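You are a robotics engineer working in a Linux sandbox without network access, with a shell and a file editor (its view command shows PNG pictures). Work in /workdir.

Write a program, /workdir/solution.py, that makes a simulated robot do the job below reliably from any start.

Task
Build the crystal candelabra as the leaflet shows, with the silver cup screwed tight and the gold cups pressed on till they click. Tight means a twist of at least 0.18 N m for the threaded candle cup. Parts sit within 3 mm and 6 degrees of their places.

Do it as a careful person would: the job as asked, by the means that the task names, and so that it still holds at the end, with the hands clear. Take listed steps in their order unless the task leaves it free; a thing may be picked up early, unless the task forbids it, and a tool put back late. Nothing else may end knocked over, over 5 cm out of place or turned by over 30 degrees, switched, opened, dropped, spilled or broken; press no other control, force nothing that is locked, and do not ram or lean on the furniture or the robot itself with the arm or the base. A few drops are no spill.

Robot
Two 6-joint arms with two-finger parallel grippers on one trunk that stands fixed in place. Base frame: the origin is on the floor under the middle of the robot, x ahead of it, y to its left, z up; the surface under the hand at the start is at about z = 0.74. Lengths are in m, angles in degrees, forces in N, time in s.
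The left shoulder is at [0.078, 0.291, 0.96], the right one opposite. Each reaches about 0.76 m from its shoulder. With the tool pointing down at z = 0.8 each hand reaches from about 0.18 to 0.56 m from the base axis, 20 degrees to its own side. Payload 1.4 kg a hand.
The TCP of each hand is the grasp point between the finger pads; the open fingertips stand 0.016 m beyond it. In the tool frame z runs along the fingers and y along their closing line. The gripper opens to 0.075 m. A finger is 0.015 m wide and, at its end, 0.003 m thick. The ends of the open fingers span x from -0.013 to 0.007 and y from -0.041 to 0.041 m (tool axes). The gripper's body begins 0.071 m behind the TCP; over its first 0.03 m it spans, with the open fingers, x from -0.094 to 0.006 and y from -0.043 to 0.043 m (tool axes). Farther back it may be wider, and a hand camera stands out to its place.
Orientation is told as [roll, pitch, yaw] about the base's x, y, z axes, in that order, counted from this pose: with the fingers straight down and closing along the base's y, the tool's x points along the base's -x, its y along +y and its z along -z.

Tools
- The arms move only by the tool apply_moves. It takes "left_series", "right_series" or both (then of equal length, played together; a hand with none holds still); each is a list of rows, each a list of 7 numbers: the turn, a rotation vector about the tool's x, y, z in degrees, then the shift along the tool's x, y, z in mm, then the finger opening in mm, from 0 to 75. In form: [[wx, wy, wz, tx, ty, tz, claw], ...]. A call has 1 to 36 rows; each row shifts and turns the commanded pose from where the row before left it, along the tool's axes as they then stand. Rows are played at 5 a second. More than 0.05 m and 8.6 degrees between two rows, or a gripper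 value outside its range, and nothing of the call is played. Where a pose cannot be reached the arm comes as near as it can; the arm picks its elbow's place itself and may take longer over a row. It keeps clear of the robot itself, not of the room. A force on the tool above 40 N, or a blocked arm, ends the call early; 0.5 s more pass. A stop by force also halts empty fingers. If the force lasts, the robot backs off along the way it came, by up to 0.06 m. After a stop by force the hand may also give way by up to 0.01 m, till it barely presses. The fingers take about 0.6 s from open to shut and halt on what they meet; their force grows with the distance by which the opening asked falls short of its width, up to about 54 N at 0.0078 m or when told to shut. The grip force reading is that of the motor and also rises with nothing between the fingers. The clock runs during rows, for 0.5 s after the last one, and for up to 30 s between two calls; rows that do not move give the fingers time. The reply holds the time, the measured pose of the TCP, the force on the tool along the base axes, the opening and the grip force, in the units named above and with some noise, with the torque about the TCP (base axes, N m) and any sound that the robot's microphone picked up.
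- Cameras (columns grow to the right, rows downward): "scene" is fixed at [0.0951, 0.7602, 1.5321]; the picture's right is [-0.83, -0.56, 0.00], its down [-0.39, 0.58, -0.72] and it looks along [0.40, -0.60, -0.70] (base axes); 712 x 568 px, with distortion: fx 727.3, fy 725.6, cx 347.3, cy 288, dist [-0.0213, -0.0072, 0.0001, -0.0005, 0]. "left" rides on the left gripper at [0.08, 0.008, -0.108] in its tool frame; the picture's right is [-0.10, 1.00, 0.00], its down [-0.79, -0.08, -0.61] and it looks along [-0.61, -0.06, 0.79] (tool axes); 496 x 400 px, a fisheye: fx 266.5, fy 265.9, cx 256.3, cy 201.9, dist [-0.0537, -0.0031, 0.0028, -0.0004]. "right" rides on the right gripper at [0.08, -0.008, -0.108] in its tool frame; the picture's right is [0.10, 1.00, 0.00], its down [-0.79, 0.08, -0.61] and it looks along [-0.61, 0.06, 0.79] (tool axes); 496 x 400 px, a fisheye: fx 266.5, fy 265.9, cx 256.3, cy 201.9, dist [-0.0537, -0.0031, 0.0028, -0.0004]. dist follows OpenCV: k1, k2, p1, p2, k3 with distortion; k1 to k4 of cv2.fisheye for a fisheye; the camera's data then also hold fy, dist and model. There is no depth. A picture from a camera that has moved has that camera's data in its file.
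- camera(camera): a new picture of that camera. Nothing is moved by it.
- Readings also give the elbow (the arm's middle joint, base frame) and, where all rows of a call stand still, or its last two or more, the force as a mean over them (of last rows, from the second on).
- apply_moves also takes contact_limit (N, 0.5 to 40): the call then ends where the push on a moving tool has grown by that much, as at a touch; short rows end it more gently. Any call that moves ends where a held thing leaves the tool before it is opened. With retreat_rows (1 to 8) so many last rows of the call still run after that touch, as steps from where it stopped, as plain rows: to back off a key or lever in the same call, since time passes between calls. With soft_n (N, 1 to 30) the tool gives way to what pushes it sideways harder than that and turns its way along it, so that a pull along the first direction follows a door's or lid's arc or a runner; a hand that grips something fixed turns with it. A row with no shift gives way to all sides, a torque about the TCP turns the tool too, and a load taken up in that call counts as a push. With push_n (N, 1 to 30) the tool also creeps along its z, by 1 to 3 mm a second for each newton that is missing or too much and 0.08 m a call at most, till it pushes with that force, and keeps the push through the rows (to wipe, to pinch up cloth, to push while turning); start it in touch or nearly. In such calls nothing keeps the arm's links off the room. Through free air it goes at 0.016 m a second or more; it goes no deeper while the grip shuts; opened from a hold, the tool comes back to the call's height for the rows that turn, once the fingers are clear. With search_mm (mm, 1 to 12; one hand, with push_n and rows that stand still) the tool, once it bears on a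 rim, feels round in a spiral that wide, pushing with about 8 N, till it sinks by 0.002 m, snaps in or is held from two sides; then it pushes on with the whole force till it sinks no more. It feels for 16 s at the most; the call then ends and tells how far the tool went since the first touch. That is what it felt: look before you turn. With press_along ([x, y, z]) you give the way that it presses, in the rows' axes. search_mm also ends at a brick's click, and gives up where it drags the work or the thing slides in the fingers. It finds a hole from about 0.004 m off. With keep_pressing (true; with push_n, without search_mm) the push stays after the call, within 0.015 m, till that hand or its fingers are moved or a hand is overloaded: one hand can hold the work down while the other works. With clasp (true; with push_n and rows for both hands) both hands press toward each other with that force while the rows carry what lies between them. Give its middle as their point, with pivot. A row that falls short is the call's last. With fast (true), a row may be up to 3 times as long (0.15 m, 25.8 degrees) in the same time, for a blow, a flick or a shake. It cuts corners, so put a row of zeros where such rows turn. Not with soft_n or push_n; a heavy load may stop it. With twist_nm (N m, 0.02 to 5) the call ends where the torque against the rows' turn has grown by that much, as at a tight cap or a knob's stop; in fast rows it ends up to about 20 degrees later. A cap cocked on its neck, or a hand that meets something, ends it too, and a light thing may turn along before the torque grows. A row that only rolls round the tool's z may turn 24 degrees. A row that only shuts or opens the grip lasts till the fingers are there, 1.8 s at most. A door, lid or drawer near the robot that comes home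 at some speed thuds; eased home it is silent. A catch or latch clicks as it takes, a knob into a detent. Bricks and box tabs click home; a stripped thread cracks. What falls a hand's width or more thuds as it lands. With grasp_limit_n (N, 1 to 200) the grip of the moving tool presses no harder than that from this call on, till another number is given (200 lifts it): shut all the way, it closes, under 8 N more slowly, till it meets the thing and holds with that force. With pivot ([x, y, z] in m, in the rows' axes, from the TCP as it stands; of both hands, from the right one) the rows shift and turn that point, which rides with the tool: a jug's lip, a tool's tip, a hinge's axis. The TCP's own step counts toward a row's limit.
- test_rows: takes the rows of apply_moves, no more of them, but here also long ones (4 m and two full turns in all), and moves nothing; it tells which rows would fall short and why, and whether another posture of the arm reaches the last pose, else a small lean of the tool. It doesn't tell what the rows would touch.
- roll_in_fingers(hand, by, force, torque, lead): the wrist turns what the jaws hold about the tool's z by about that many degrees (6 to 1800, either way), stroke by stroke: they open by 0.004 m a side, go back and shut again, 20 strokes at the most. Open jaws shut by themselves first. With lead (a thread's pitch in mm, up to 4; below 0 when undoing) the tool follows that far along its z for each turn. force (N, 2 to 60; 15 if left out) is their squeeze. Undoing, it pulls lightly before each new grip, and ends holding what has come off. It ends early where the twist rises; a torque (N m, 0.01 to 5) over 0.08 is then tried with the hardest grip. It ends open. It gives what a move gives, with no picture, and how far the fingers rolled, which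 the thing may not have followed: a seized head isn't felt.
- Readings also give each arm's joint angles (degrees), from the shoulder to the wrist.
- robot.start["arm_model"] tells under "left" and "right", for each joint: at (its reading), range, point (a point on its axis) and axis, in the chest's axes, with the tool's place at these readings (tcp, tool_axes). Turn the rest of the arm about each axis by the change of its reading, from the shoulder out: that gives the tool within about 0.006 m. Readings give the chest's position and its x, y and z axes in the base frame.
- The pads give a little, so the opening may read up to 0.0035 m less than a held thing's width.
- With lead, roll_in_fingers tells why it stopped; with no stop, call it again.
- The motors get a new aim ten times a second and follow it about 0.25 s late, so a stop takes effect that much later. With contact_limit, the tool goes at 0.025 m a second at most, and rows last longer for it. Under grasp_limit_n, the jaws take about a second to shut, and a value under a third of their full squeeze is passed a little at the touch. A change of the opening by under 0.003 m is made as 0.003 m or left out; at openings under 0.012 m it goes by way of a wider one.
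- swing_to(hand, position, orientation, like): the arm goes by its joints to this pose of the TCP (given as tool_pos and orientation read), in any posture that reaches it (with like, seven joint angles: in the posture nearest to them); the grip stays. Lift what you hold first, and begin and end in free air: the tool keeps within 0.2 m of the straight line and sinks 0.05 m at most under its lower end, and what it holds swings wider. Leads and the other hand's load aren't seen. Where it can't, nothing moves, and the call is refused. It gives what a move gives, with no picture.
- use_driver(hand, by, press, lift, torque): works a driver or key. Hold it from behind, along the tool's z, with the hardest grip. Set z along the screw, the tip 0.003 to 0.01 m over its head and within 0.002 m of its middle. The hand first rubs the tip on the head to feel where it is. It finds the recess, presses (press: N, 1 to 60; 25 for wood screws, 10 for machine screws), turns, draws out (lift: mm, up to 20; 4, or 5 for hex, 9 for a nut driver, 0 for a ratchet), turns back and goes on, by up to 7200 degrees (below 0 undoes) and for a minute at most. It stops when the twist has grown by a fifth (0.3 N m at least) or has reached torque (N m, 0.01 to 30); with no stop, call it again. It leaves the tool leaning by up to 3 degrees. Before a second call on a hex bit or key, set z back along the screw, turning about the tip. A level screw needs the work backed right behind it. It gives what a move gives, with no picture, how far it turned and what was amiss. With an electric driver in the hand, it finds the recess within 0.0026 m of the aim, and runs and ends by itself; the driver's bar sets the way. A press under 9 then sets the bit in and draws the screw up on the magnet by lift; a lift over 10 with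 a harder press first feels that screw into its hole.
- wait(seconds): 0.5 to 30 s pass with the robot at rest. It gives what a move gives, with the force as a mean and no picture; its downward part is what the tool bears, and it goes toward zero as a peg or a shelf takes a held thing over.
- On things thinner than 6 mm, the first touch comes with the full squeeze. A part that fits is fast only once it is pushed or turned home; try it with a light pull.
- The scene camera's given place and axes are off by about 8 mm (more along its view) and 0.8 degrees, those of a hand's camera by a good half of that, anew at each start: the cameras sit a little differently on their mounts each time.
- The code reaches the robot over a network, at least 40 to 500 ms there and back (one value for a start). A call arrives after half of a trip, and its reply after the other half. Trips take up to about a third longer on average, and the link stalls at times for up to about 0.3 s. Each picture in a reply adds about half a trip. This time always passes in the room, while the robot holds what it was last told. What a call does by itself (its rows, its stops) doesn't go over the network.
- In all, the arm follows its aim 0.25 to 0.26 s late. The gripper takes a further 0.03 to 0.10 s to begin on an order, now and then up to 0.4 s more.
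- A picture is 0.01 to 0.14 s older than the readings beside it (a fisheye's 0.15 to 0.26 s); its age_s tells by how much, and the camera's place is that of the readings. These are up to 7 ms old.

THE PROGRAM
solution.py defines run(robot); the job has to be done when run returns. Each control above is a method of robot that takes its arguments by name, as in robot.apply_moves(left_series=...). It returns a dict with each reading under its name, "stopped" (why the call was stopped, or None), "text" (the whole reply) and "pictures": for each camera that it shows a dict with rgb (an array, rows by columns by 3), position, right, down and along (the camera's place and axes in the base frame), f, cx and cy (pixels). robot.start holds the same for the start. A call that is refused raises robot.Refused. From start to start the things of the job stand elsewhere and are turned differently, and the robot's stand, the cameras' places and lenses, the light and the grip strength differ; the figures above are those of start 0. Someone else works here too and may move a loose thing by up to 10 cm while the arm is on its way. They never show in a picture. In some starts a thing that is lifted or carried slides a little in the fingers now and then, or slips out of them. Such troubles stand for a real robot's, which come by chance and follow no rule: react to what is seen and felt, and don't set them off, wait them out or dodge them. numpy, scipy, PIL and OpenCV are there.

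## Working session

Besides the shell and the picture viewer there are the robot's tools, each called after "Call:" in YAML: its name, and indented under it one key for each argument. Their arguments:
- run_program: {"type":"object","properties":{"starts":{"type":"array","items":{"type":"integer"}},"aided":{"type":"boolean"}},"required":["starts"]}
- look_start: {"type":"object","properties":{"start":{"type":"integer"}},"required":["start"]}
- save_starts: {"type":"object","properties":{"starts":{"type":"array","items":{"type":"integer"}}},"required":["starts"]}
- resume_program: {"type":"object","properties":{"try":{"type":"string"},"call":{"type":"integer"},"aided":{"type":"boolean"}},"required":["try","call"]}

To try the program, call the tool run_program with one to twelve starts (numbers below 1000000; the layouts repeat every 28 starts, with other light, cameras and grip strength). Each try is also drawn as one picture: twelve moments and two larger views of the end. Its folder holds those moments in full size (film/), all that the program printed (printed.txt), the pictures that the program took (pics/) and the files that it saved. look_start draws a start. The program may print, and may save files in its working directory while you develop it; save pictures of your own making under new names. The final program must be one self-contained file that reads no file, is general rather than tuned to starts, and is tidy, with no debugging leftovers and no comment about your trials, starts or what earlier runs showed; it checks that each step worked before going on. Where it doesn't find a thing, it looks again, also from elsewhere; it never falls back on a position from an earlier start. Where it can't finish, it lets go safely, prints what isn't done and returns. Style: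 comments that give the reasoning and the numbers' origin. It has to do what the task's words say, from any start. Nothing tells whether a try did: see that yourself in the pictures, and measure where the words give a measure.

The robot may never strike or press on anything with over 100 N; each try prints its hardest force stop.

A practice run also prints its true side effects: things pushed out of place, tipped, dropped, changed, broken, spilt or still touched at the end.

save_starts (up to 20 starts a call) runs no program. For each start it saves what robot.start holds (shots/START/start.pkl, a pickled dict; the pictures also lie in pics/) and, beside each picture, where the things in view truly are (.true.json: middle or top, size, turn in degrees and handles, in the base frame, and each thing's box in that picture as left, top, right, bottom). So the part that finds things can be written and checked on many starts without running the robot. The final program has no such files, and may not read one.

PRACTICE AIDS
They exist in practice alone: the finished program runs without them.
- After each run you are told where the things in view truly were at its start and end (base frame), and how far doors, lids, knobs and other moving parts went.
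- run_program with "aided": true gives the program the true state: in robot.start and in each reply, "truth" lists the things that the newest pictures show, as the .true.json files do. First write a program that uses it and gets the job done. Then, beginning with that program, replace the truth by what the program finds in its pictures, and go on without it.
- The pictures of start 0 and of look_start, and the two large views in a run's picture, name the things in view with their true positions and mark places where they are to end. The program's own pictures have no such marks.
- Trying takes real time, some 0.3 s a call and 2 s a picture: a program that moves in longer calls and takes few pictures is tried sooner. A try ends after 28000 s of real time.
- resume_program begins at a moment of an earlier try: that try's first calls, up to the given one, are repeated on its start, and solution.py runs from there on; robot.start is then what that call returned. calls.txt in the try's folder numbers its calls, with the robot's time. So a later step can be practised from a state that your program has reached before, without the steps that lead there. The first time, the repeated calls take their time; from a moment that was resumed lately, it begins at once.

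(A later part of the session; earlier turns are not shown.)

```bash
cd /workdir; cat src/60_rig.py src/62_survey.py
```

```text
# ======================================================================================
# The robot with what it knows of the table
# ======================================================================================

TALL = (FOOT, CANDLE_BLOCK)  # what an arm could run into if it had been moved


class Part(Body):
    """A thing of the kit."""

    def __init__(self, shape, pose=None, host=None):
        super().__init__(shape, pose)
        self.host, self.built = host, False  # the thing that bears it, and whether it is in its final place
        self.place, self.fast = None, False  # where that is on the host, and whether it is pressed or screwed on
        self.score, self.misses = 0.35, 0  # how well its edges showed when it was found, and how often it was missed
        self.home = None  # the pose and the host that it had before it was taken or missed
        self.riders = []  # while it is lost: what it bears, and where

    def __str__(self):
        return self.shape.name

    def veil(self):
        """Dots as high as a tall thing stands, over all the places that it may have been moved to (by up to 0.1 m)."""
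        top = max((place @ part.shape.hull)[:, 2].max() for part, place in self.riders + [(self, Pose(np.eye(3), 0 * UP))])
        dots = grid(*[np.arange(-0.3, 0.3, 0.015)] * 2, [0]).reshape(-1, 3)
        return dots[norm(dots) < 0.13 + 0.1 * bool(self.riders)] + np.r_[self.pose.p[:2], TABLE + top]


class Rig:
    """The two arms, the things whose places are known, and those that are lost."""

    def __init__(self, robot):
        self.robot, self.reading = robot, robot.start
        self.arms = {hand: Arm(self, hand) for hand in HANDS}
        self.parts, self.lost, self.clutter, self.heard = [], [], np.zeros((0, 3)), ""
        self.at_rest, self.attempt = False, None  # the latter: the arm and the posture last chosen for a grip
        self.random = np.random.default_rng(0)  # one stream for all searches, so that a second try differs from the first

    def call(self, control, **arguments):
        try:
            self.reading = getattr(self.robot, control)(**arguments)
        except self.robot.Refused as refusal:
            raise Trouble(f"a move was refused ({refusal})") from refusal
        self.heard, self.at_rest = self.heard + str(self.reading.get("heard", "")), control == "wait"
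        return self.reading["stopped"]

    def check_hands(self):
        """Carry the held parts along with the hands; fingers that have shut have lost theirs."""
        for arm in self.arms.values():
            if part := arm.held:
                part.pose = arm.tool @ arm.in_hand
                if arm.gap < 3 * MM:
                    arm.held = None
                    self.lose(part)
                    raise Slip(f"the {part} slipped out of the {arm.hand} hand")

    def rest(self):
        """A picture is up to 0.26 s older than the readings that place it, and an arm still creeps when its call ends."""
        if not self.at_rest:
            if self.call("wait", seconds=0.5):  # a stop makes the measured pose the commanded one
                for arm in self.arms.values():
                    arm.aim = arm.command(arm.q, arm.load)
            self.check_hands()

    def picture(self, arm):
        self.rest()
        data = self.robot.camera(camera=arm.hand)["pictures"][arm.hand]
        return Picture(data, arm.model, arm.gap, arm.other.bodies(), arm.load)

    def others(self, *parts):
        return [part for part in self.parts if part not in parts]

    def family(self, part):
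        """The part with all that sits on it."""
        return [part] + [member for child in self.parts if child.host is part for member in self.family(child)]

    def lose(self, part):
        family = self.family(part)
        part.riders = [(rider, part.pose.inv() @ rider.pose) for rider in family[1:]]
        self.parts, self.lost = self.others(*family), self.lost + [part]

    def regain(self, part, pose, host=None):
        part.pose, part.host = pose, host
        for rider, place in part.riders:
            rider.pose = pose @ place
        self.parts += [part] + [rider for rider, _ in part.riders]
        self.lost.remove(part)
        self.clutter = self.clutter[part.distance(self.clutter) > 15 * MM]

    def obstacles(self, arm=None, but=(), more=()):
        """What stands on the table and, for a given arm, the other arm too."""
        bodies = self.others(*but, *[a.held for a in self.arms.values()]) + list(more)
        if arm:
            bodies += arm.other.bodies() + [part for part in [arm.other.held] if part and part not in but]
        return Obstacles([self.clutter] + self.veils() + [body.dots() for body in bodies])

    def veils(self):
        return [part.veil() for part in self.lost if part.pose and part.shape in TALL]

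    def park(self, arm):
        side = SIDE[arm.hand]
        rest = arm.joints(Pose(attitude(10 * DEG * side, 25 * DEG), [0.33, 0.38 * side, 1.03]))
        if np.abs(arm.q - rest).max() > 3 * DEG:
            arm.follow(arm.route(rest, self.obstacles(arm)))

    def make_way(self, arm, postures):
        """The other arm steps aside if it is in the way of these postures."""
        near = Obstacles([body.dots() for body in arm.other.bodies()])
        if not arm.other.held and min(near.gap(body, 0.03).min() for body in arm.bodies(postures, cargo=arm.cargo)) < 0.02:
            self.park(arm.other)

    def travel(self, arm, q):
        if np.isfinite(q).all():
            self.make_way(arm, joint_line(arm.q, q, 0.03))
        arm.follow(arm.route(q, self.obstacles(arm)))

    def face(self, arm, spot, merit, far, hiding=(), spots=None, keep_off=(), count=10000):
        """Take an arm to where its camera sees a spot from some distance; `merit` rates the directions toward the camera."""
        random = self.random
        out = unit(random.normal(size=(count, 3)))
        out[:, 2] = np.abs(out[:, 2]) * 1.15 - 0.15
        out, distance = unit(out), random.uniform(*far, count)
        # The spot is to lie in the half of the picture that the fingers leave free.
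        tilt = about(0, random.uniform(8, 26, count) * DEG) @ about(1, random.uniform(-35, 35, count) * DEG)
        down = unit(np.cross(out, random.normal(size=(count, 3))))
        R = np.stack([np.cross(down, -out), down, -out], -1) @ tilt.swapaxes(1, 2)
        q = arm.joints(Pose(R, spot + out * distance[:, None]) @ arm.model.mount.inv())
        cost = strain(arm, q) - merit(out) + 6 * distance + 0.5 * np.nan_to_num(norm((q - arm.q) * JOINT_LEVERS))
        order = np.argsort(cost)[:np.isfinite(cost).sum()]
        obstacles, spots, failed = self.obstacles(arm, more=keep_off), np.array([spot] if spots is None else spots), []
        for some in (order[first:first + 25] for first in range(0, len(order), 25)):
            for k in some[arm.clearance(q[some], obstacles, cargo=arm.cargo) > 22 * MM]:
                new = len(failed) < 4 and all(norm((q[k] - other) * JOINT_LEVERS) > 0.15 for other in failed)
                if new and hidden(spots, spot + out[k] * distance[k], hiding).mean() < 0.3:
                    try:
                        return self.travel(arm, q[k])
                    except NoWay:
                        failed.append(q[k])
        if count > 10000:
            raise Trouble(f"the {arm.hand} camera has no view of the work")
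        return self.face(arm, spot, merit, (far[0], 1.4 * far[1]), hiding, spots, keep_off, 60000)


# ======================================================================================
# Taking stock of the table, and looking again for what is missed
# ======================================================================================

# Postures of the left arm (degrees; the right one mirrors them) from which its camera covers its half
# of the table. They were picked to tell as much as can be about the arm's errors, with the hand above
# z = 0.95 (the rod ends at 0.91) and short of the leaflet.
SURVEY = np.array([(-9, -10, 25, 68, 3, -22), (-34, 19, -6, 78, 33, -92), (-30, 33, -30, 72, 14, -106),
                   (8, 49, -48, 67, -1, -110), (-25, 5, 16, 79, -25, -101), (-40, 5, 25, 10, 15, -60),
                   (29, 28, -20, 77, 3, -39), (-4, 22, -10, 78, 0, -26), (-19, 18, -7, 62, 3, 20),
                   (-27, 30, -25, 77, -1, 37), (-45, 12, 5, 30, -5, 10), (-7, 17, 4, 78, 24, 65), (2, 27, -20, 78, 0, 60),
                   (-29, 51, -52, 48, -2, 110), (1, 42, -38, 56, -1, 110),
                   (33, 28, -22, 70, -23, 89), (37, 7, 10, 65, -36, 77), (41, -33, 41, 59, -23, 46),
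                   (30, -15, 45, 10, -45, 50)]) * DEG
# What lies on the table, large things first; the tilts (degrees) in which each is laid out, and those in which it
# can also come to rest after a fall. They follow from the sections.
LARGE = {FOOT: 1, CROSS_ARM: 1, EMPTY_BLOCK: 1, CANDLE_BLOCK: 1}
SMALL = {SMALL_BALL: 1, LARGE_BALL: 2, DISH: 3, DROP: 4, RING: 1, GOLD_CUP: 2, SILVER_CUP: 1}
LAID_OUT = {shape: (0,) for shape in COLOURS} | {DROP: (84.5,), GOLD_CUP: (90,), SILVER_CUP: (90, 74), CANDLE: (90,)}
FALLEN = {DISH: (180,), SMALL_BALL: (81, 47), LARGE_BALL: (75, 43), RING: (90,), GOLD_CUP: (67, 0, 180), SILVER_CUP: (0, 180),
          CANDLE: (0,)}
RESTS = {shape: tilts + FALLEN.get(shape, ()) for shape, tilts in LAID_OUT.items()}
# A find's merit is the score of its fit (less if under 300 pixels of edge show), with some credit for its colours.
# The right thing gets 0.2 to 0.8, a wrong one seldom over 0.15; a likely find is only accepted from close by.
SURE, LIKELY = 0.22, 0.14
LOOKALIKE = {RING: GOLD_CUP, GOLD_CUP: RING}  # alike in colour and width; only the better fit tells them apart


def overlap(a, b):
    return norm(a.middle - b.middle) < 10 * MM or b.distance(a.dots()).min() < -2.5 * MM


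def likeliest(doubts):
    return [spot for _, spot in sorted(doubts, key=lambda doubt: -doubt[0])[:3]]


class Surveyor(Rig):
    """Finds things."""

    def __init__(self, robot):
        super().__init__(robot)
        self.barred = False  # the cells of a chart that lie under wide things other than the kit's

    def look_round(self):
        """Pictures of the whole table."""
        pictures = []
        for arm in self.arms.values():
            self.park(arm.other)
            arm.claw = 75 * MM
            for posture in SURVEY * np.where([1, 0, 0, 0, 1, 1], SIDE[arm.hand], 1):
                if not self.parts or arm.has_room(posture, self.obstacles(arm), 20 * MM):
                    self.travel(arm, posture)
                    pictures.append(self.picture(arm))
        self.park(arm)
        return pictures

    def look_at(self, spot):
        """Steep pictures of a spot on the table from three sides."""
        arm, pictures = self.arms["left" if spot[1] > 0 else "right"], []
        self.park(arm.other)
        for heading in np.array([-60, 180, 60]) * DEG:
            wish = unit(UP + 0.45 * flat(heading))
            self.face(arm, spot * [1, 1, 0] + UP * TABLE, lambda out: 12 * out @ wish, (0.21, 0.45))
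            pictures.append(self.picture(arm))
        return pictures

    def confirm(self, part, pictures, edge=70):
        """Fit a resting part again where it was: True if it is there, False if not, None if too few pixels of edge show."""
        family = self.family(part)
        others, close = self.others(*family), min(norm(picture.camera.p - part.middle) for picture in pictures) < 0.35
        # A part that has been missed before and found again may just show badly from where the hand looks.
        least = max(0.45 * min(part.score, 0.45) * 0.75**part.misses, 0.11)
        guess = on_table(family, 3 * MM, 4 * DEG)
        search(guess, pictures, others, 800, 1.5)
        fit([guess], pictures, others)
        there = bool(guess.score > least) if guess.seen > edge * len(pictures) else None
        guess.set(guess.state * bool(there and close))
        return there

    def miss(self, part):
        part.home, part.misses = (part.pose, part.host), part.misses + 1
        self.lose(part)

    def mind_tall(self, pictures):
        """Miss the tall things that these pictures show to be gone; returns them."""
        gone = [part for part in self.parts if part.shape in TALL and not part.built and self.confirm(part, pictures, 200) is False]
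        for part in gone:
            self.miss(part)
        return gone

    def find(self, chart, rests, rise=0.0):
        """Put lost things where the chart shows them; `rests` maps the shapes to their tilts. Returns the spots in doubt.

        All shapes compete for each spot, the best fit first. What is then still missing gets a second
        round on the rest of the chart.
        """
        finds, tried, doubts = [], set(), []
        for _ in range(2):
            wanted = collections.Counter(part.shape for part in self.lost)
            for shape in [shape for shape in rests if wanted[shape] or wanted[LOOKALIKE.get(shape)]]:
                seeds = [(*seed, tilt) for tilt in rests[shape] for seed in chart.seeds(shape, tilt, wanted[shape] + 4)]
                for strength, poses, tilt in seeds:
                    key = (shape, tilt, *np.round(poses[0] @ shape.middle, 2))
                    if key not in tried and strength > 0.5 * max(seed[0] for seed in seeds):
                        guess = try_poses(shape, poses, chart.pictures, self.parts, rise)
                        # A ball that lies aslant looks much like an upright one, and is much rarer.
                        merit = guess.score * min(guess.seen / 300, 1) * (1 if tilt in LAID_OUT[shape] else 0.85)
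                        merit += 0.3 * (min(strength, 0.8) - 0.6)
                        finds.append((merit, guess.score, guess.bodies[0]))
                        tried.add(key)
            taken, doubts = list(self.parts), []
            for merit, score, body in sorted(finds, key=lambda find: -find[0]):
                if any(overlap(body, other) for other in taken):
                    continue
                taken.append(body)
                close = all(norm(picture.camera.p - body.middle) < 0.34 for picture in chart.pictures)
                alike = [part for part in self.lost if part.shape is body.shape]
                for part in sorted(alike, key=lambda part: norm(part.middle - body.middle) if part.pose else 1)[:1]:
                    if merit > (LIKELY if close else SURE):
                        part.score = score
                        self.regain(part, body.pose)
                        chart.erase(body)
                    else:
                        doubts.append((merit, body.middle))
        return doubts

    def seek(self, pictures):
        """Look for all that is lost in these pictures, however it may lie; returns the spots in doubt."""
        chart = Chart(pictures, self.parts, self.barred)
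        for part in self.parts:
            chart.erase(part, 3 * MM)
        return likeliest(self.find(chart, RESTS))

    def look_near(self, spot):
        """See what has changed round a spot."""
        pictures = self.look_at(spot)
        for part in [part for part in self.parts if not part.host and not part.built and norm((part.middle - spot)[:2]) < 0.12]:
            if self.confirm(part, pictures) is False:
                self.miss(part)
        self.seek(pictures)
        for part in [part for part in self.lost if part.home and norm((part.home[0].p - spot)[:2]) < 0.15]:
            last, taken = part.pose, any(overlap(Body(part.shape, part.home[0]), other) for other in self.others(part.home[1]))
            self.regain(part, *part.home)
            if not (there := not taken and self.confirm(part, pictures)):
                self.lose(part)
                part.pose, part.home = last, part.home if there is None else None
        for part in [part for part in self.parts if part.host and not part.built and norm((part.middle - spot)[:2]) < 0.12]:
            if self.confirm(part, pictures) is False:
                self.miss(part)

    def restock(self, spots, thorough=True):
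        """Find what is lost: round these spots, then all over the table, then where a small part may hide."""
        for spot in spots:
            if self.lost:
                self.look_near(spot)
        if self.lost and thorough:
            self.restock(self.seek(self.look_round()) + self.nooks(), False)

    def nooks(self):
        return [part.pose @ (end * part.shape.hull.max(0) * [1.2, 0, 0])
                for part in self.parts if part.shape in (EMPTY_BLOCK, CANDLE_BLOCK, FOOT) for end in (1, -1)]

    def level(self, pictures):
        """Turn and lift the arms' frame so that the things found stand on a level table at its stated height."""
        parts = [part for part in self.parts if not part.host]
        if not parts:
            raise Trouble("nothing of the kit is to be seen")
        places, heights = np.array([part.middle for part in parts]), np.array([height(part) for part in parts])
        middle = places.mean(0)
        slopes = np.c_[places[:, 1] - middle[1], middle[0] - places[:, 0], np.ones(len(parts))]
        *tilt, lift = np.linalg.solve(slopes.T @ slopes + np.diag([0.003, 0.003, 0]), -slopes.T @ heights)
        move = Pose(np.eye(3), np.zeros(3)).turned(turn(np.r_[tilt, 0]), middle).shifted(UP * lift)
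        for arm in self.arms.values():
            base = move @ arm.model.base
            arm.model.set(np.r_[arm.model.errors[:18], rotvec(base.R), base.p - arm.model.stated.p])
        for picture in pictures:
            picture.camera, picture.tool = move @ picture.camera, move @ picture.tool
            picture.others = [Body(body.shape, move @ body.pose) for body in picture.others]
        for part in self.parts:
            part.pose = part.pose.shifted(move @ part.middle - part.middle)

    def take_stock(self, pictures):
        """Find the kit, and what else is in the way; returns the spots in doubt."""
        self.lost = [Part(shape) for shape, count in {**LARGE, **SMALL}.items() for _ in range(count)]
        block = next(part for part in self.lost if part.shape is CANDLE_BLOCK)
        block.riders = [(Part(CANDLE, host=block), Pose(np.eye(3), hole * MM)) for hole in CANDLE_HOLES]
        doubts = []
        for shapes, rise in ((LARGE, 4 * MM), (SMALL, 1.5 * MM)):
            doubts += self.find(Chart(pictures, self.parts), {shape: LAID_OUT[shape] for shape in shapes}, rise)
            self.level(pictures)
        for part in self.parts:
            part.pose = part.pose.shifted(UP * (CANDLE_HOLES[0, 2] * MM * bool(part.host) - height(part)))
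            guess, others = on_table([part], 1.5 * MM, 2 * DEG), self.others(part)
            fit([guess], best_views(part, pictures, others, 8), others)
            part.score = guess.score
        chart = Chart(pictures, self.parts)
        for part in self.parts:
            chart.erase(part)
        self.clutter, self.barred = chart.clutter(), chart.wide()
        return likeliest(doubts)

    def survey(self):
        """Calibrate both arms on pictures of the whole table, and find the kit in them."""
        # Until the table has been seen, anything may stand on it as high as the rod, or as the leaflet at the back.
        across = np.arange(-0.75, 0.75, 0.015)
        self.clutter = np.r_[grid(np.arange(0.2, 0.71, 0.015), across, [0.915]).reshape(-1, 3),
                             grid([0.70], across, np.arange(0.93, 1.1, 0.015)).reshape(-1, 3)]
        pictures, calibration = self.look_round(), Calibration({hand: arm.model for hand, arm in self.arms.items()})
        for picture in pictures:
            calibration.add(picture)
        calibration.solve()
        doubts = self.take_stock(pictures)
        moved = [part.middle for part in self.mind_tall(pictures[-8:])]  # the chart goes by the majority of the pictures
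        self.restock(moved + doubts + self.nooks(), bool(self.veils()))
```

Call:
run_program:
  starts: [11,12,14]

```text
start 11: the program ran to its end; ended at 1610 s after 1022 calls; force stops 0; side effects: none; picture: runs/045_start11/film.png
truly, at the start (base frame, m): candelabra foot middle [0.33, -0.008, 0.825], turned 11.0 degrees; large crystal ball middle [0.576, 0.415, 0.757], turned 69.0 degrees; spacer ring middle [0.617, 0.526, 0.747], turned 39.0 degrees; large crystal ball middle [0.367, 0.13, 0.757], turned -55.0 degrees; cross arm middle [0.261, 0.369, 0.761], turned -102.0 degrees; small crystal ball middle [0.437, 0.165, 0.755], turned 169.0 degrees; drip dish middle [0.207, 0.051, 0.746], turned -4.0 degrees; drip dish middle [0.258, -0.288, 0.746], turned 132.0 degrees; drip dish middle [0.328, -0.19, 0.746], turned -36.0 degrees; taper candle middle [0.457, -0.142, 0.798], turned -88.0 degrees; taper candle middle [0.459, -0.204, 0.798], turned -88.0 degrees; taper candle middle [0.46, -0.266, 0.798], turned -88.0 degrees; crystal drop middle [0.385, 0.34, 0.746], turned 159.0 degrees; crystal drop middle [0.636, 0.415, 0.746], turned -171.0 degrees; crystal drop middle [0.267, 0.546, 0.746], turned -99.0 degrees; crystal drop middle [0.517, 0.105, 0.746], turned 176.0 degrees
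truly, at the end (base frame, m): candelabra foot middle [0.316, 0.121, 0.825], turned 38.0 degrees; large crystal ball middle [0.317, 0.121, 0.831], turned 7.0 degrees; spacer ring middle [0.316, 0.121, 0.807], turned -12.0 degrees; large crystal ball middle [0.316, 0.121, 0.783], turned -75.0 degrees; cross arm middle [0.317, 0.122, 0.869], turned -89.0 degrees; small crystal ball middle [0.316, 0.121, 0.879], turned -173.0 degrees; drip dish middle [0.317, 0.121, 0.9], turned 29.0 degrees; drip dish middle [0.319, 0.002, 0.882], turned 161.0 degrees; drip dish middle [0.314, 0.242, 0.882], turned 12.0 degrees; taper candle middle [0.32, 0.002, 0.947], turned -59.0 degrees; taper candle middle [0.314, 0.242, 0.947], turned -41.0 degrees; taper candle middle [0.316, 0.121, 0.971], turned -29.0 degrees; crystal drop middle [0.315, 0.181, 0.841], turned -56.0 degrees; crystal drop middle [0.256, 0.12, 0.841], turned 44.0 degrees; crystal drop middle [0.317, 0.063, 0.841], turned -29.0 degrees; crystal drop middle [0.376, 0.122, 0.841], turned 54.0 degrees
018] locate candle 0.25 [-0.98  0.12  0.12] 0.4
   fit@[1017, 1018] foot s=0.44 n=2543 d=[-0.46 -0.45 -0.49] r=[0. 0. 0.]; cross arm s=0.49 n=3453 d=[-0.49  0.31 -0.6 ] r=[ 0.05 -0.04  0.01]
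   fit@[1017, 1018] candle s=0.45 n=625 d=[-0.44 -0.74 -1.  ] r=[-0.72  0.32  0.  ]; gold cup s=0.52 n=477 d=[-0.15  0.26 -0.04] r=[0. 0. 0.]
[1018] locate candle 0.45 [-0.58 -1.66 -0.95] 0.7
The candelabra is built.
________________________________________________________________________________________________________________________________________________________________________________________________________________________________________________________________________________________________________________________________________________________________________________________________________________________________________________________________________________________________________________________________________________________________________________________________________________________________________________________________________________________________________________________________________________________________________________________________________________________________________________________________________________________________________________________________________________________________________________________________________________________________________________________________________________________________________________________________________________________________________________________________________________________________________________________________________________________________________________________________________________________________________________________________________________________________________________________________________________________________________________________________________________________________________________________________________________________________________________________________________________________________________________________________________________________________________________________________________________________________________________________________________________________________________________________________________________________________________________________________________________________________________________________________________________
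END steps 19 calls 1022 t 1609.5 cpu 230 
@739/s14 the gold cup is no longer where it was.

start 12: the program ran to its end; ended at 1812 s after 1032 calls; force stops 1, the hardest at 40 N; side effects: none; picture: runs/045_start12/film.png
truly, at the start (base frame, m): candelabra foot middle [0.438, -0.011, 0.825], turned -178.0 degrees; large crystal ball middle [0.442, 0.554, 0.757], turned -89.0 degrees; spacer ring middle [0.362, 0.119, 0.747], turned 87.0 degrees; large crystal ball middle [0.601, 0.175, 0.757], turned -69.0 degrees; cross arm middle [0.333, 0.3, 0.761], turned 80.0 degrees; small crystal ball middle [0.495, 0.174, 0.755], turned -47.0 degrees; drip dish middle [0.425, -0.136, 0.746], turned 40.0 degrees; drip dish middle [0.391, -0.286, 0.746], turned -121.0 degrees; drip dish middle [0.282, 0.0, 0.746], turned 63.0 degrees; taper candle middle [0.553, -0.054, 0.798], turned -87.0 degrees; taper candle middle [0.556, -0.116, 0.798], turned -87.0 degrees; taper candle middle [0.559, -0.178, 0.798], turned -87.0 degrees; crystal drop middle [0.48, 0.348, 0.746], turned -98.0 degrees; crystal drop middle [0.477, 0.429, 0.746], turned -100.0 degrees; crystal drop middle [0.728, 0.402, 0.746], turned -2.0 degrees; crystal drop middle [0.673, 0.398, 0.746], turned -6.0 degrees
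truly, at the end (base frame, m): candelabra foot middle [0.331, -0.018, 0.825], turned -163.0 degrees; large crystal ball middle [0.33, -0.018, 0.783], turned 178.0 degrees; spacer ring middle [0.33, -0.018, 0.807], turned 64.0 degrees; large crystal ball middle [0.331, -0.018, 0.831], turned -101.0 degrees; cross arm middle [0.331, -0.017, 0.869], turned 87.0 degrees; small crystal ball middle [0.331, -0.018, 0.879], turned -80.0 degrees; drip dish middle [0.325, -0.136, 0.882], turned 47.0 degrees; drip dish middle [0.337, 0.102, 0.882], turned -63.0 degrees; drip dish middle [0.331, -0.017, 0.9], turned 61.0 degrees; taper candle middle [0.331, -0.018, 0.971], turned -101.0 degrees; taper candle middle [0.337, 0.103, 0.947], turned -90.0 degrees; taper candle middle [0.324, -0.137, 0.947], turned -69.0 degrees; crystal drop middle [0.39, -0.02, 0.841], turned -17.0 degrees; crystal drop middle [0.333, 0.042, 0.841], turned 124.0 degrees; crystal drop middle [0.27, -0.014, 0.841], turned -48.0 degrees; crystal drop middle [0.327, -0.077, 0.841], turned 72.0 degrees
1029] apply_moves: stops so far: 1, the hardest at 40 N
   [1030] apply_moves: stops so far: 1, the hardest at 40 N
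   [1031] apply_moves: stops so far: 1, the hardest at 40 N
   [1032] apply_moves: stops so far: 1, the hardest at 40 N
The candelabra is built.
________________________________________________________________________________________________________________________________________________________________________________________________________________________________________________________________________________________________________________________________________________________________________________________________________________________________________________________________________________________________________________________________________________________________________________________________________________________________________________________________________________________________________________________________________________________________________________________________________________________________________________________________________________________________________________________________________________________________________________________________________________________________________________________________________________________________________________________________________________________________________________________________________________________________________________________________________________________________________________________________________________________________________________________________________________________________________________________________________________________________________________________________________________________________________________________________________________________________________________________________________________________________________________________________________________________________________________________________________________________________________________________________________________________________________________________________________________________________________________________________________________________________________________________________________________
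END steps 19 calls 1032 t 1811.8 cpu 225 
@396/s7 the drop does not lie quite as was thought.
@476/s8 the fingers shut to 0.0 mm on the drop.
@503/s8 the fingers shut to 0.0 mm on the drop.
@528/s8 the fingers shut to 0.0 mm on the drop.

start 14: the program ran to its end; ended at 1317 s after 901 calls; force stops 0; side effects: none; picture: runs/045_start14/film.png
truly, at the start (base frame, m): candelabra foot middle [0.529, 0.06, 0.825], turned 75.0 degrees; large crystal ball middle [0.479, 0.471, 0.757], turned -131.0 degrees; spacer ring middle [0.623, 0.287, 0.747], turned -85.0 degrees; large crystal ball middle [0.44, 0.208, 0.757], turned -159.0 degrees; cross arm middle [0.325, 0.275, 0.761], turned -90.0 degrees; small crystal ball middle [0.362, -0.036, 0.755], turned 129.0 degrees; drip dish middle [0.392, -0.422, 0.746], turned 160.0 degrees; drip dish middle [0.373, -0.119, 0.746], turned 118.0 degrees; drip dish middle [0.245, -0.139, 0.746], turned -161.0 degrees; taper candle middle [0.572, -0.11, 0.798], turned -107.0 degrees; taper candle middle [0.554, -0.169, 0.798], turned -107.0 degrees; taper candle middle [0.536, -0.228, 0.798], turned -107.0 degrees; crystal drop middle [0.466, 0.367, 0.746], turned -99.0 degrees; crystal drop middle [0.619, 0.365, 0.746], turned 145.0 degrees; crystal drop middle [0.504, 0.2, 0.746], turned 5.0 degrees; crystal drop middle [0.372, 0.047, 0.746], turned 141.0 degrees
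truly, at the end (base frame, m): candelabra foot middle [0.381, 0.072, 0.825], turned 95.0 degrees; large crystal ball middle [0.381, 0.073, 0.783], turned 180.0 degrees; spacer ring middle [0.381, 0.073, 0.807], turned -114.0 degrees; large crystal ball middle [0.381, 0.072, 0.831], turned -178.0 degrees; cross arm middle [0.38, 0.073, 0.869], turned -90.0 degrees; small crystal ball middle [0.38, 0.072, 0.879], turned 122.0 degrees; drip dish middle [0.38, 0.072, 0.9], turned -132.0 degrees; drip dish middle [0.379, 0.193, 0.882], turned 118.0 degrees; drip dish middle [0.38, -0.047, 0.882], turned -51.0 degrees; taper candle middle [0.381, -0.047, 0.947], turned -88.0 degrees; taper candle middle [0.38, 0.192, 0.947], turned -59.0 degrees; taper candle middle [0.381, 0.072, 0.971], turned -70.0 degrees; crystal drop middle [0.38, 0.013, 0.841], turned 145.0 degrees; crystal drop middle [0.32, 0.072, 0.841], turned -21.0 degrees; crystal drop middle [0.44, 0.073, 0.841], turned 92.0 degrees; crystal drop middle [0.38, 0.132, 0.841], turned 114.0 degrees
ld cup s=0.32 n=70 d=[-0.05 -0.03 -0.12] r=[0. 0. 0.]
[897] locate candle 0.43 [ 0.15 -0.05  0.08] 0.2
   fit@[896, 897] foot s=0.42 n=2601 d=[ 0.61 -0.34 -0.27] r=[0. 0. 0.]; cross arm s=0.46 n=3624 d=[-0.32  0.21 -0.13] r=[ 0.05  0.08 -0.04]
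   fit@[896, 897] candle s=0.50 n=516 d=[-1.   -1.02 -0.87] r=[ 2.88 -1.14  0.  ]; gold cup s=0.54 n=499 d=[ 0.05  0.12 -0.05] r=[0. 0. 0.]
[897] locate candle 0.5 [-0.    1.51 -0.74] 3.1
The candelabra is built.
________________________________________________________________________________________________________________________________________________________________________________________________________________________________________________________________________________________________________________________________________________________________________________________________________________________________________________________________________________________________________________________________________________________________________________________________________________________________________________________________________________________________________________________________________________________________________________________________________________________________________________________________________________________________________________________________________________________________________________________________________________________________________________________________________________________________________________________________________________________________________________________________________________________________________________________________________________________________________________________________________________________________________________________________________________________________________________________________________________________________________________________________________________________________________________________________________________________________________________________________________________________________________________________________________________________________________________________________________________________________________________________________________________________________________________________________________________________________________________________________________________________________________________________________________________
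END steps 19 calls 901 t 1316.7 cpu 196
```

```bash
cd /workdir; cat src/64_handle.py
```

```text
# ======================================================================================
# Taking parts, passing them from hand to hand and setting them down
# ======================================================================================

SQUEEZE = {FOOT: 60, CROSS_ARM: 60}  # N; 20 holds any of the light parts
SPARE_SPOTS = grid(np.arange(0.28, 0.58, 0.02), np.arange(-0.56, 0.57, 0.02), [0.0]).reshape(-1, 3)


def spun(angles):
    return Pose(about(2, angles), np.zeros(3))


def meetings(giver, tool, width, puts):
    """Ways for the other hand to take over a part that is held at `tool` (in the part's frame): cost, grip, tool pose."""
    hand, found = Obstacles([body.dots() for body in gripper(giver.hand, tool, width + 2 * MM)]), []
    for put in puts[:40]:
        tools = spun(SPINS[::18] if put.part.shape is CROSS_ARM else SPINS) @ put.grip.tool
        clear = np.full(len(tools.p), 9 * MM)
        for back in np.array([0, 8, 18, 32]) * MM:
            bodies = gripper(giver.other.hand, tools.shifted(-tools.axis * back), put.grip.width + 12 * MM)
            for body, margin in zip(bodies, np.array([0, 0, 10, 10]) * MM):
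                if len(live := np.nonzero(clear > 3 * MM)[0]):
                    clear[live] = np.minimum(clear[live], hand.gap(Body(body.shape, body.pose[live]), 9 * MM + margin) - margin)
        costs = put.cost + 1.5 * crowding(clear, 3 * MM)
        found += [(cost, put.grip, tools[k]) for k, cost in enumerate(costs) if np.isfinite(cost)]
    return sorted(found, key=lambda meeting: meeting[0])


class Handler(Surveyor):
    """Moves parts about."""

    def __init__(self, robot):
        super().__init__(robot)
        self.ghost = []  # the candelabra as it is going to stand

    def take(self, reach):
        """Pick a part up, looking on the way whether it is still there and where just."""
        arm, part, planned = reach.arm, reach.part, reach.part.pose
        gripped, self.attempt = reach.tool @ reach.grip.spot, (arm, arm.joints(reach.tool))

        def tool(offset):
            return reach.tool.shifted(part.pose @ planned.local(gripped) - gripped + UP * reach.lift + offset)

        arm.claw, lookout = reach.opening, reach.way + UP * 60 * MM
        for offset in [lookout, reach.way][not arm.has_room(arm.joints(tool(lookout)), self.obstacles(), 8 * MM):]:
            self.travel(arm, arm.joints(tool(offset)))
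            pictures = [self.picture(arm)]
            if self.mind_tall(pictures):
                raise Surprise("something tall has been moved")
            if self.confirm(part, pictures) is False:
                self.miss(part.host or part)
                raise Surprise(f"the {part} is no longer where it was")
        if norm(part.middle - planned @ part.shape.middle) > 7 * MM or norm(part.pose.minus(planned)[:3]) > 9 * DEG:
            raise Surprise(f"the {part} does not lie quite as was thought")
        arm.settle(tool(reach.way / 2), 2 * MM, 1)
        arm.glide(tool(0))
        arm.settle(tool(0), 1.2 * MM)
        for share in np.linspace(0, 1, 1 + math.ceil(reach.lift / (1.5 * MM)))[1:]:
            arm.claw = reach.opening + (reach.grip.width - reach.opening) * share
            arm.glide(tool(-UP * reach.lift * share))
        part.home = part.pose, part.host
        if not self.close_on(arm, part, reach.grip):
            self.lose(part)
            raise Trouble(f"the fingers shut to {arm.gap / MM:.1f} mm on the {part}")
        part.host = None
        up = arm.tool.shifted(UP * 30 * MM)
        arm.glide(up if arm.model.slack(arm.joints(up)) > 0 else arm.tool.shifted(reach.way), load=arm.weight())

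    def close_on(self, arm, part, grip):
        """Shut the fingers; True if they hold the part as was meant."""
        arm.set_claw(0, grasp_limit_n=SQUEEZE.get(part.shape, 20))
        if not (-4 * MM < arm.gap - grip.width < 2.5 * MM if grip.square else arm.gap > 4 * MM):
            return False
        held = arm.tool.inv() @ part.pose
        if arm.gap < grip.width + 10 * MM:
            # The pads square the part up and centre it.
            y, place = np.eye(3)[1], held @ grip.place
            across = held.R @ grip.tool.R[:, 1] if part.shape is CROSS_ARM else unit(y - held.axis * held.axis[1])
            if part.shape is CROSS_ARM:
                place = min([held @ (grip.place * [s, s, 1]) for s in (1, -1)], key=norm)
            held = held.turned(swing(across * np.sign(across[1]), y), place).shifted(-y * place[1])
        arm.held, arm.in_hand, arm.grip, arm.width = part, held, grip, arm.gap
        self.check_hands()
        return True

    def held_guess(self, arm, loose=1.0):
        """The part in the fingers can slide between the pads and swivel about the closing line."""
        sizes = np.r_[1 * DEG, 2 * DEG * loose, 1 * DEG, 1.5 * MM * loose, 0.7 * MM, 1.5 * MM * loose]
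        return Guess([arm.held], np.kron(np.eye(2), arm.tool.R) * sizes, arm.tool @ arm.grip.spot)

    def see_held(self, arm, pictures):
        """Find how the part sits in the fingers; if it does not show where it should, it may have slid far."""
        part, others, both = arm.held, self.others(arm.held), len(pictures) > 1
        # The hand's own camera (the first picture) tells little about how far off the part is. So the other
        # one counts double, and is tried at several distances.
        sight, pictures = unit(part.middle - (arm.tool @ arm.model.mount).p), pictures + pictures[1:]

        def attempt(farther, loose, count):
            part.pose = (arm.tool @ arm.in_hand).shifted(sight * farther * MM)
            search(self.held_guess(arm, loose), pictures, others, count)
            guess = self.held_guess(arm)
            fit([guess], pictures, others, play=2 if both else 0.3)
            return (guess.score - 0.13 - 0.015 * loose) * guess.seen, guess.score, part.pose

        finds = [attempt(farther, 1.5, 800) for farther in (0, 4, -4, 8)] if both else [attempt(0, 1, 600)]
        if max(score for _, score, _ in finds) < (0.4 if both else 0.25):
            finds.append(attempt(0, 4, 4000))
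        _, _, part.pose = max(finds, key=lambda find: find[0])
        arm.in_hand = arm.tool.inv() @ part.pose

    def let_go(self, arm):
        """Let what is under the part take its weight, and open the fingers."""
        if norm(arm.load[:3]) > 1:
            arm.glide(arm.tool, load=arm.weight(0))
        arm.held = None
        arm.set_claw(min(arm.gap + 12 * MM, 75 * MM))

    def back_off(self, arm, far=35 * MM):
        """Draw the open hand out along whichever line leaves most room."""
        tool, obstacles = arm.tool, self.obstacles(arm)
        ways = ways_out(tool) * far
        q = arm.joints(tool.shifted(ways[:, None] * np.array([0.2, 0.45, 0.7, 1])[:, None]))
        reach, room = (arm.model.slack(q) > 0).all(1), np.full(len(ways), -1.0)
        room[reach] = np.log(np.maximum(arm.clearance(q[reach].reshape(-1, 6), obstacles), 1e-4) / 1e-4).reshape(-1, 4).sum(1)
        arm.glide(tool.shifted(ways[np.argmax(room)]), load=NO_LOAD)

    def hand_over(self, giver, puts):
        """Pass the held part to the other hand, which takes it with the grip of one of `puts`."""
        taker, part, random = giver.other, giver.held, self.random
        options = meetings(giver, giver.in_hand.inv(), giver.gap, puts)[:60]
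        if not options:
            raise Trouble(f"no room for a second hand on the {part}")
        # Try the part in many places and attitudes in front of the chest; low ones are better, should it fall.
        count = 40000
        which, place = random.integers(len(options), size=count), random.uniform([0.3, -0.25, 0.84], [0.52, 0.25, 1.08], (count, 3))
        tools = Pose(attitude((-SIDE[taker.hand] * 50 + random.normal(0, 40, count)) * DEG, random.uniform(0, 120, count) * DEG,
                              random.uniform(-120, 120, count) * DEG), place)
        qs = (taker.joints(tools), taker.joints(tools.shifted(-tools.axis * 32 * MM)),
              giver.joints(tools @ Pose.stack([tool for _, _, tool in options])[which].inv() @ giver.in_hand.inv()))
        cost = (np.array([cost for cost, _, _ in options])[which] + 2 * strain(taker, qs[0]) + 2 * strain(taker, qs[1])
                + strain(giver, qs[2]) + 4 * place[:, 2] + 0.1 * np.nan_to_num(qs[0][:, 4:] ** 2 + qs[2][:, 4:] ** 2).sum(1)
                + 0.5 * np.nan_to_num(norm((qs[2] - giver.q) * JOINT_LEVERS)))
        for built in self.parts:
            cost += 0.2 * built.built * (norm(place[:, :2] - built.middle[:2]) < 0.09)
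        obstacles, order = self.obstacles(), np.argsort(cost)[:min(800, np.isfinite(cost).sum())]
        clear = np.minimum(taker.clearance(qs[1][order], obstacles), giver.clearance(qs[2][order], obstacles, cargo=giver.cargo))
        for k in order[clear > 25 * MM]:
            links = Obstacles([body.dots() for body in giver.bodies(qs[2][k])[4:]])
            if taker.clearance(np.array([qs[0][k], qs[1][k]]), links).min() > 20 * MM:
                break
        else:
            raise Trouble(f"no place to hand the {part} over")
        _, grip, local = options[which[k]]
        self.travel(giver, qs[2][k])
        taker.claw, tool = grip.width + 12 * MM, part.pose @ local
        self.travel(taker, taker.joints(tool.shifted(-tool.axis * 32 * MM)))
        self.see_held(giver, [self.picture(giver), self.picture(taker)])
        tool = part.pose @ local
        taker.glide(tool.shifted(-tool.axis * 16 * MM))
        taker.glide(tool)
        taker.settle(tool, 1.2 * MM)
        if not self.close_on(taker, part, grip):
            raise Trouble(f"the second hand shut to {taker.gap / MM:.1f} mm on the {part}")
        giver.held = None
        giver.set_claw(giver.gap + 10 * MM)
        self.back_off(giver)
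        taker.glide(taker.tool, load=taker.weight())
        self.see_held(taker, [self.picture(taker), self.picture(giver)])

    def carry(self, arm, tool):
        """Bring the held part to a pose just over the table: on a straight line and low if there is room."""
        obstacles = self.obstacles()
        for lift in np.array([0, 35, 60]) * MM:
            corners = [arm.tool, arm.tool.shifted(UP * lift), tool.shifted(UP * (lift + 25 * MM))]
            q = np.concatenate([arm.line(a, b) for a, b in zip(corners, corners[1:])])
            if arm.has_room(q[len(q) // 10:], obstacles, 8 * MM) and arm.has_room(q, obstacles, 1.5 * MM):
                self.make_way(arm, q)
                for corner in corners[1 + (not lift):]:
                    arm.glide(corner, 20 * MM)
                break
        else:
            self.travel(arm, arm.joints(tool.shifted(UP * 30 * MM)))
        arm.glide(tool, 6 * MM)
        arm.settle(tool, 1.5 * MM, 2)

    def spot_costs(self, arm):
        """How well suited each spare spot is for the held part: in the open, in easy reach, not far to go."""
        bodies = self.others(arm.held) + self.ghost
        dots = thin_out(np.concatenate([self.clutter] + [body.dots() for body in bodies]), 12 * MM)
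        # A leaning hand needs the more room beside a thing the taller that is.
        room = (cdist(SPARE_SPOTS[:, :2], dots[:, :2]) - np.minimum(0.6 * (dots[:, 2] - TABLE), 60 * MM)).min(1)
        room -= min(arm.held.shape.radius, 40 * MM)
        shoulder = np.hypot(SPARE_SPOTS[:, 0] - 0.06, np.abs(SPARE_SPOTS[:, 1]) - 0.3)
        return (4 * np.maximum(1 - room / (50 * MM), 0) ** 2 + ((shoulder - 0.38) / 0.12) ** 2
                + 2 * norm((SPARE_SPOTS - arm.held.middle)[:, :2]))

    def set_down(self, arm, rests=None, site=None, askew=0):
        """Put the held part on the table, at a site or a spare spot, resting in one of the given ways or as it can."""
        part, random, count = arm.held, self.random, 20000
        if rests is None:
            tilts = [tilt + askew for tilt in RESTS[part.shape] if tilt in (0, *LAID_OUT[part.shape])]
            rests = [resting(part.shape, tilt * DEG, 0) @ spun(spin) for tilt in tilts for spin in (SPINS if tilt else [0])]
        spots, cost = (SPARE_SPOTS, self.spot_costs(arm)) if site is None else (np.array([site * [1, 1, 0]]), np.zeros(1))
        which = random.choice(np.argsort(cost)[:150], count)
        poses = Pose(about(2, random.uniform(0, 2 * math.pi, count)), spots[which])
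        poses = poses @ Pose.stack(rests)[random.integers(len(rests), size=count)]
        tools, opening = poses @ arm.in_hand.inv(), np.full(count, min(arm.gap + 12 * MM, 75 * MM))
        lift = np.maximum(FLOOR - finger_height(tools, opening), 0.5 * MM)
        cost = cost[which] + (lift / (4 * MM)) ** 2 + 0.5 * np.nan_to_num(norm((arm.joints(tools) - arm.q) * JOINT_LEVERS))
        obstacles, tools = self.obstacles(), tools.shifted(UP * lift[:, None])
        if site is None:
            some = np.argsort(cost + strain(arm, arm.joints(tools)))[:1500]
            cost[np.setdiff1d(np.arange(count), some)] = np.inf
            cost[some] += crowding(self.obstacles(more=self.ghost).gap(Body(part.shape, poses[some]), 20 * MM) - 11 * MM)
        best = ranked(arm, tools, cost, opening, obstacles, putting=True)
        if not best and site is None and askew < 60:
            return self.set_down(arm, askew=askew + 20)  # it sits awry in the fingers: just an edge is to touch the table
        if not best:
            raise Trouble(f"no room to set the {part} down")
        _, k, _ = best[0]
        self.attempt = arm, arm.joints(tools[k])
        self.carry(arm, tools[k])
        self.let_go(arm)
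        part.pose = poses[k].shifted((part.middle - poses[k] @ part.shape.middle) * [1, 1, 0])
        self.back_off(arm)
        if site is None:  # it may roll
            part.home = part.pose, None
            self.lose(part)

    def easiest(self, part, obstacles):
        """The cheapest square grip of either hand on a part, if there is one."""
        costs = {grip: grip.cost for grip in grips_of(part.shape)}
        return cheapest(reach for arm in self.arms.values() for reach in reaches(arm, part, costs, obstacles))

    def fetch(self, part):
        """Move a part that lies awkwardly, or in the way, to a spare spot; False if no hand can get hold of it."""
        obstacles = self.obstacles()
        reach = self.easiest(part, obstacles)
        if part.shape in PINCHES and (not reach or reach.cost > 2.5):
            near = min(self.arms.values(), key=lambda arm: norm(arm.model.base.p - part.middle))
            reach = cheapest([reach, pinch(near, part, obstacles, self.random)])
        if not reach:
            return False
        self.take(reach)
        # It is put down just as it lay, so it does not matter how exactly it sits in the fingers.
        lay = part.pose.shifted(np.r_[-part.middle[:2], (reach.tool.p - reach.arm.tool.p)[2]])
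        self.set_down(reach.arm, None if part.home[1] else [lay])
        self.restock([part.middle])
        return True
```

```bash
cd /workdir; cat tmp/lg.sh; grep -v "stops so far" runs/045_start12/printed.txt | grep -v "fit@" | awk -F'[][]' '{ if ($2+0>=385 && $2+0<=580) print }' | cut -c1-200 | head -90; grep -n "stops so far" runs/045_start12/printed.txt | head -2
```

```text
#!/bin/bash
# lg.sh RUN from to [f]: log lines between two call numbers (f: with the fits)
python3 - "$@" <<'P'
import sys,re,glob
run,a,b=sys.argv[1],int(sys.argv[2]),int(sys.argv[3]);n=0
for l in open(glob.glob(f'/workdir/runs/{run}/printed.txt')[0]):
    m=re.match(r'\s*(?:fit@)?\[(\d+)',l)
    if m: n=int(m[1])
    if a<=n<=b and not re.search(r'(apply_moves|wait): stops so far: \d+, the hardest at \d+ N$',l.strip()) and l.strip() and (len(sys.argv)>4 or 'fit@' not in l) and 'checkpoint' not in l: print(l.rstrip()[:230])
P
[389] locate drop 0.56 [-1.33 -0.13 -1.72] 0.4
[389] TAKE drop at [0.66 0.4 ] left cost 2.7 pitch None z33 spot [ 1.44 11.93] lean 18 lift 3.4
[396] RECOVER True
[398] TAKE drop at [0.67 0.4 ] left cost 2.6 pitch None z52 spot [ 3.01 11.35] lean 19 lift 3.9
[413] closed True 14.4 lag [-0.02 -0.41 -1.64]
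[414] SETDOWN drop
[420] set down [0.46 0.32 0.79]
[420] LOOKNEAR [0.44 0.34 0.75] ['drop']
[429] regain drop [0.43 0.34 0.75] [ 0.97 -0.2   0.1 ] 0.4
[429] still lost []
[429] TAKE drop at [0.43 0.34] left cost 1.2 pitch 84 z52 spot [1.  9.5] lean 1 lift 0.0
[439] closed True 14.8 lag [-0.    1.15 -0.14]
[444] line_up left [-0.  0. -0.]
[451] lined [-0.76  0.07  8.13] tilt 0.1
[452] lower 11.1 short -1.3 lag [-0.75  0.42 -0.34] z 111.2
[453] lower 3.7 short 0.2 lag [-1.13  0.7  -0.52] z 107.6
[454] lower 32.1 short 0.0 lag [ 0.36  0.8  -0.6 ] z 75.5
[459] locate drop 0.46 [-0.58  0.32 -0.17] 0.4
[459] TAKE drop at [0.72 0.41] left cost 2.1 pitch None z52 spot [ 3.5  12.66] lean 51 lift 4.9
[476] closed False 0.0 lag [-0.16  1.14 -2.5 ]
[476] RECOVER 1
[480] LOOKNEAR [0.72 0.4  0.75] ['drop']
[489] regain drop [0.75 0.41 0.75] [-0.67 -0.73  0.1 ] 0.38
[489] still lost []
[489] TAKE drop at [0.75 0.41] left cost 3.2 pitch None z53 spot [ 3.34 13.22] lean 49 lift 2.8
[503] closed False 0.0 lag [-0.02  0.13 -2.22]
[503] RECOVER False
[507] LOOKNEAR [0.75 0.41 0.75] ['drop']
[516] regain drop [0.76 0.42 0.75] [-0.99  0.07  0.1 ] 0.29
[516] still lost []
[516] TAKE drop at [0.76 0.42] left cost 2.8 pitch None z53 spot [ 4.11 13.06] lean 53 lift 2.5
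[528] closed False 0.0 lag [-0.86 -0.88 -2.09]
[528] RECOVER 1
[532] LOOKNEAR [0.76 0.42 0.75] ['drop']
[541] regain drop [0.78 0.41 0.75] [-0.69 -0.72  0.1 ] 0.34
[541] still lost []
[541] TAKE drop at [0.78 0.41] left cost 5.4 pitch None z33 spot [ 4.83 13.8 ] lean 55 lift 6.1
[558] closed True 7.0 lag [-3.24 -1.6  -6.26]
[559] SETDOWN drop
[565] set down [0.43 0.38 0.8 ]
[565] LOOKNEAR [0.44 0.38 0.75] ['drop']
[574] regain drop [0.44 0.38 0.75] [-0.96 -0.27  0.1 ] 0.33
[574] still lost []
[574] TAKE drop at [0.44 0.38] left cost 1.8 pitch -36 z52 spot [ 3.  11.5] lean 49 lift 0.0
276:   [497] apply_moves: stops so far: 1, the hardest at 40 N | stopped in row 3 (left hand): the force on the tool passed its limit at 40 N (the readings are from after the stop); the commanded pose is now the measured one
277:   [498] apply_moves: stops so far: 1, the hardest at 40 N
```

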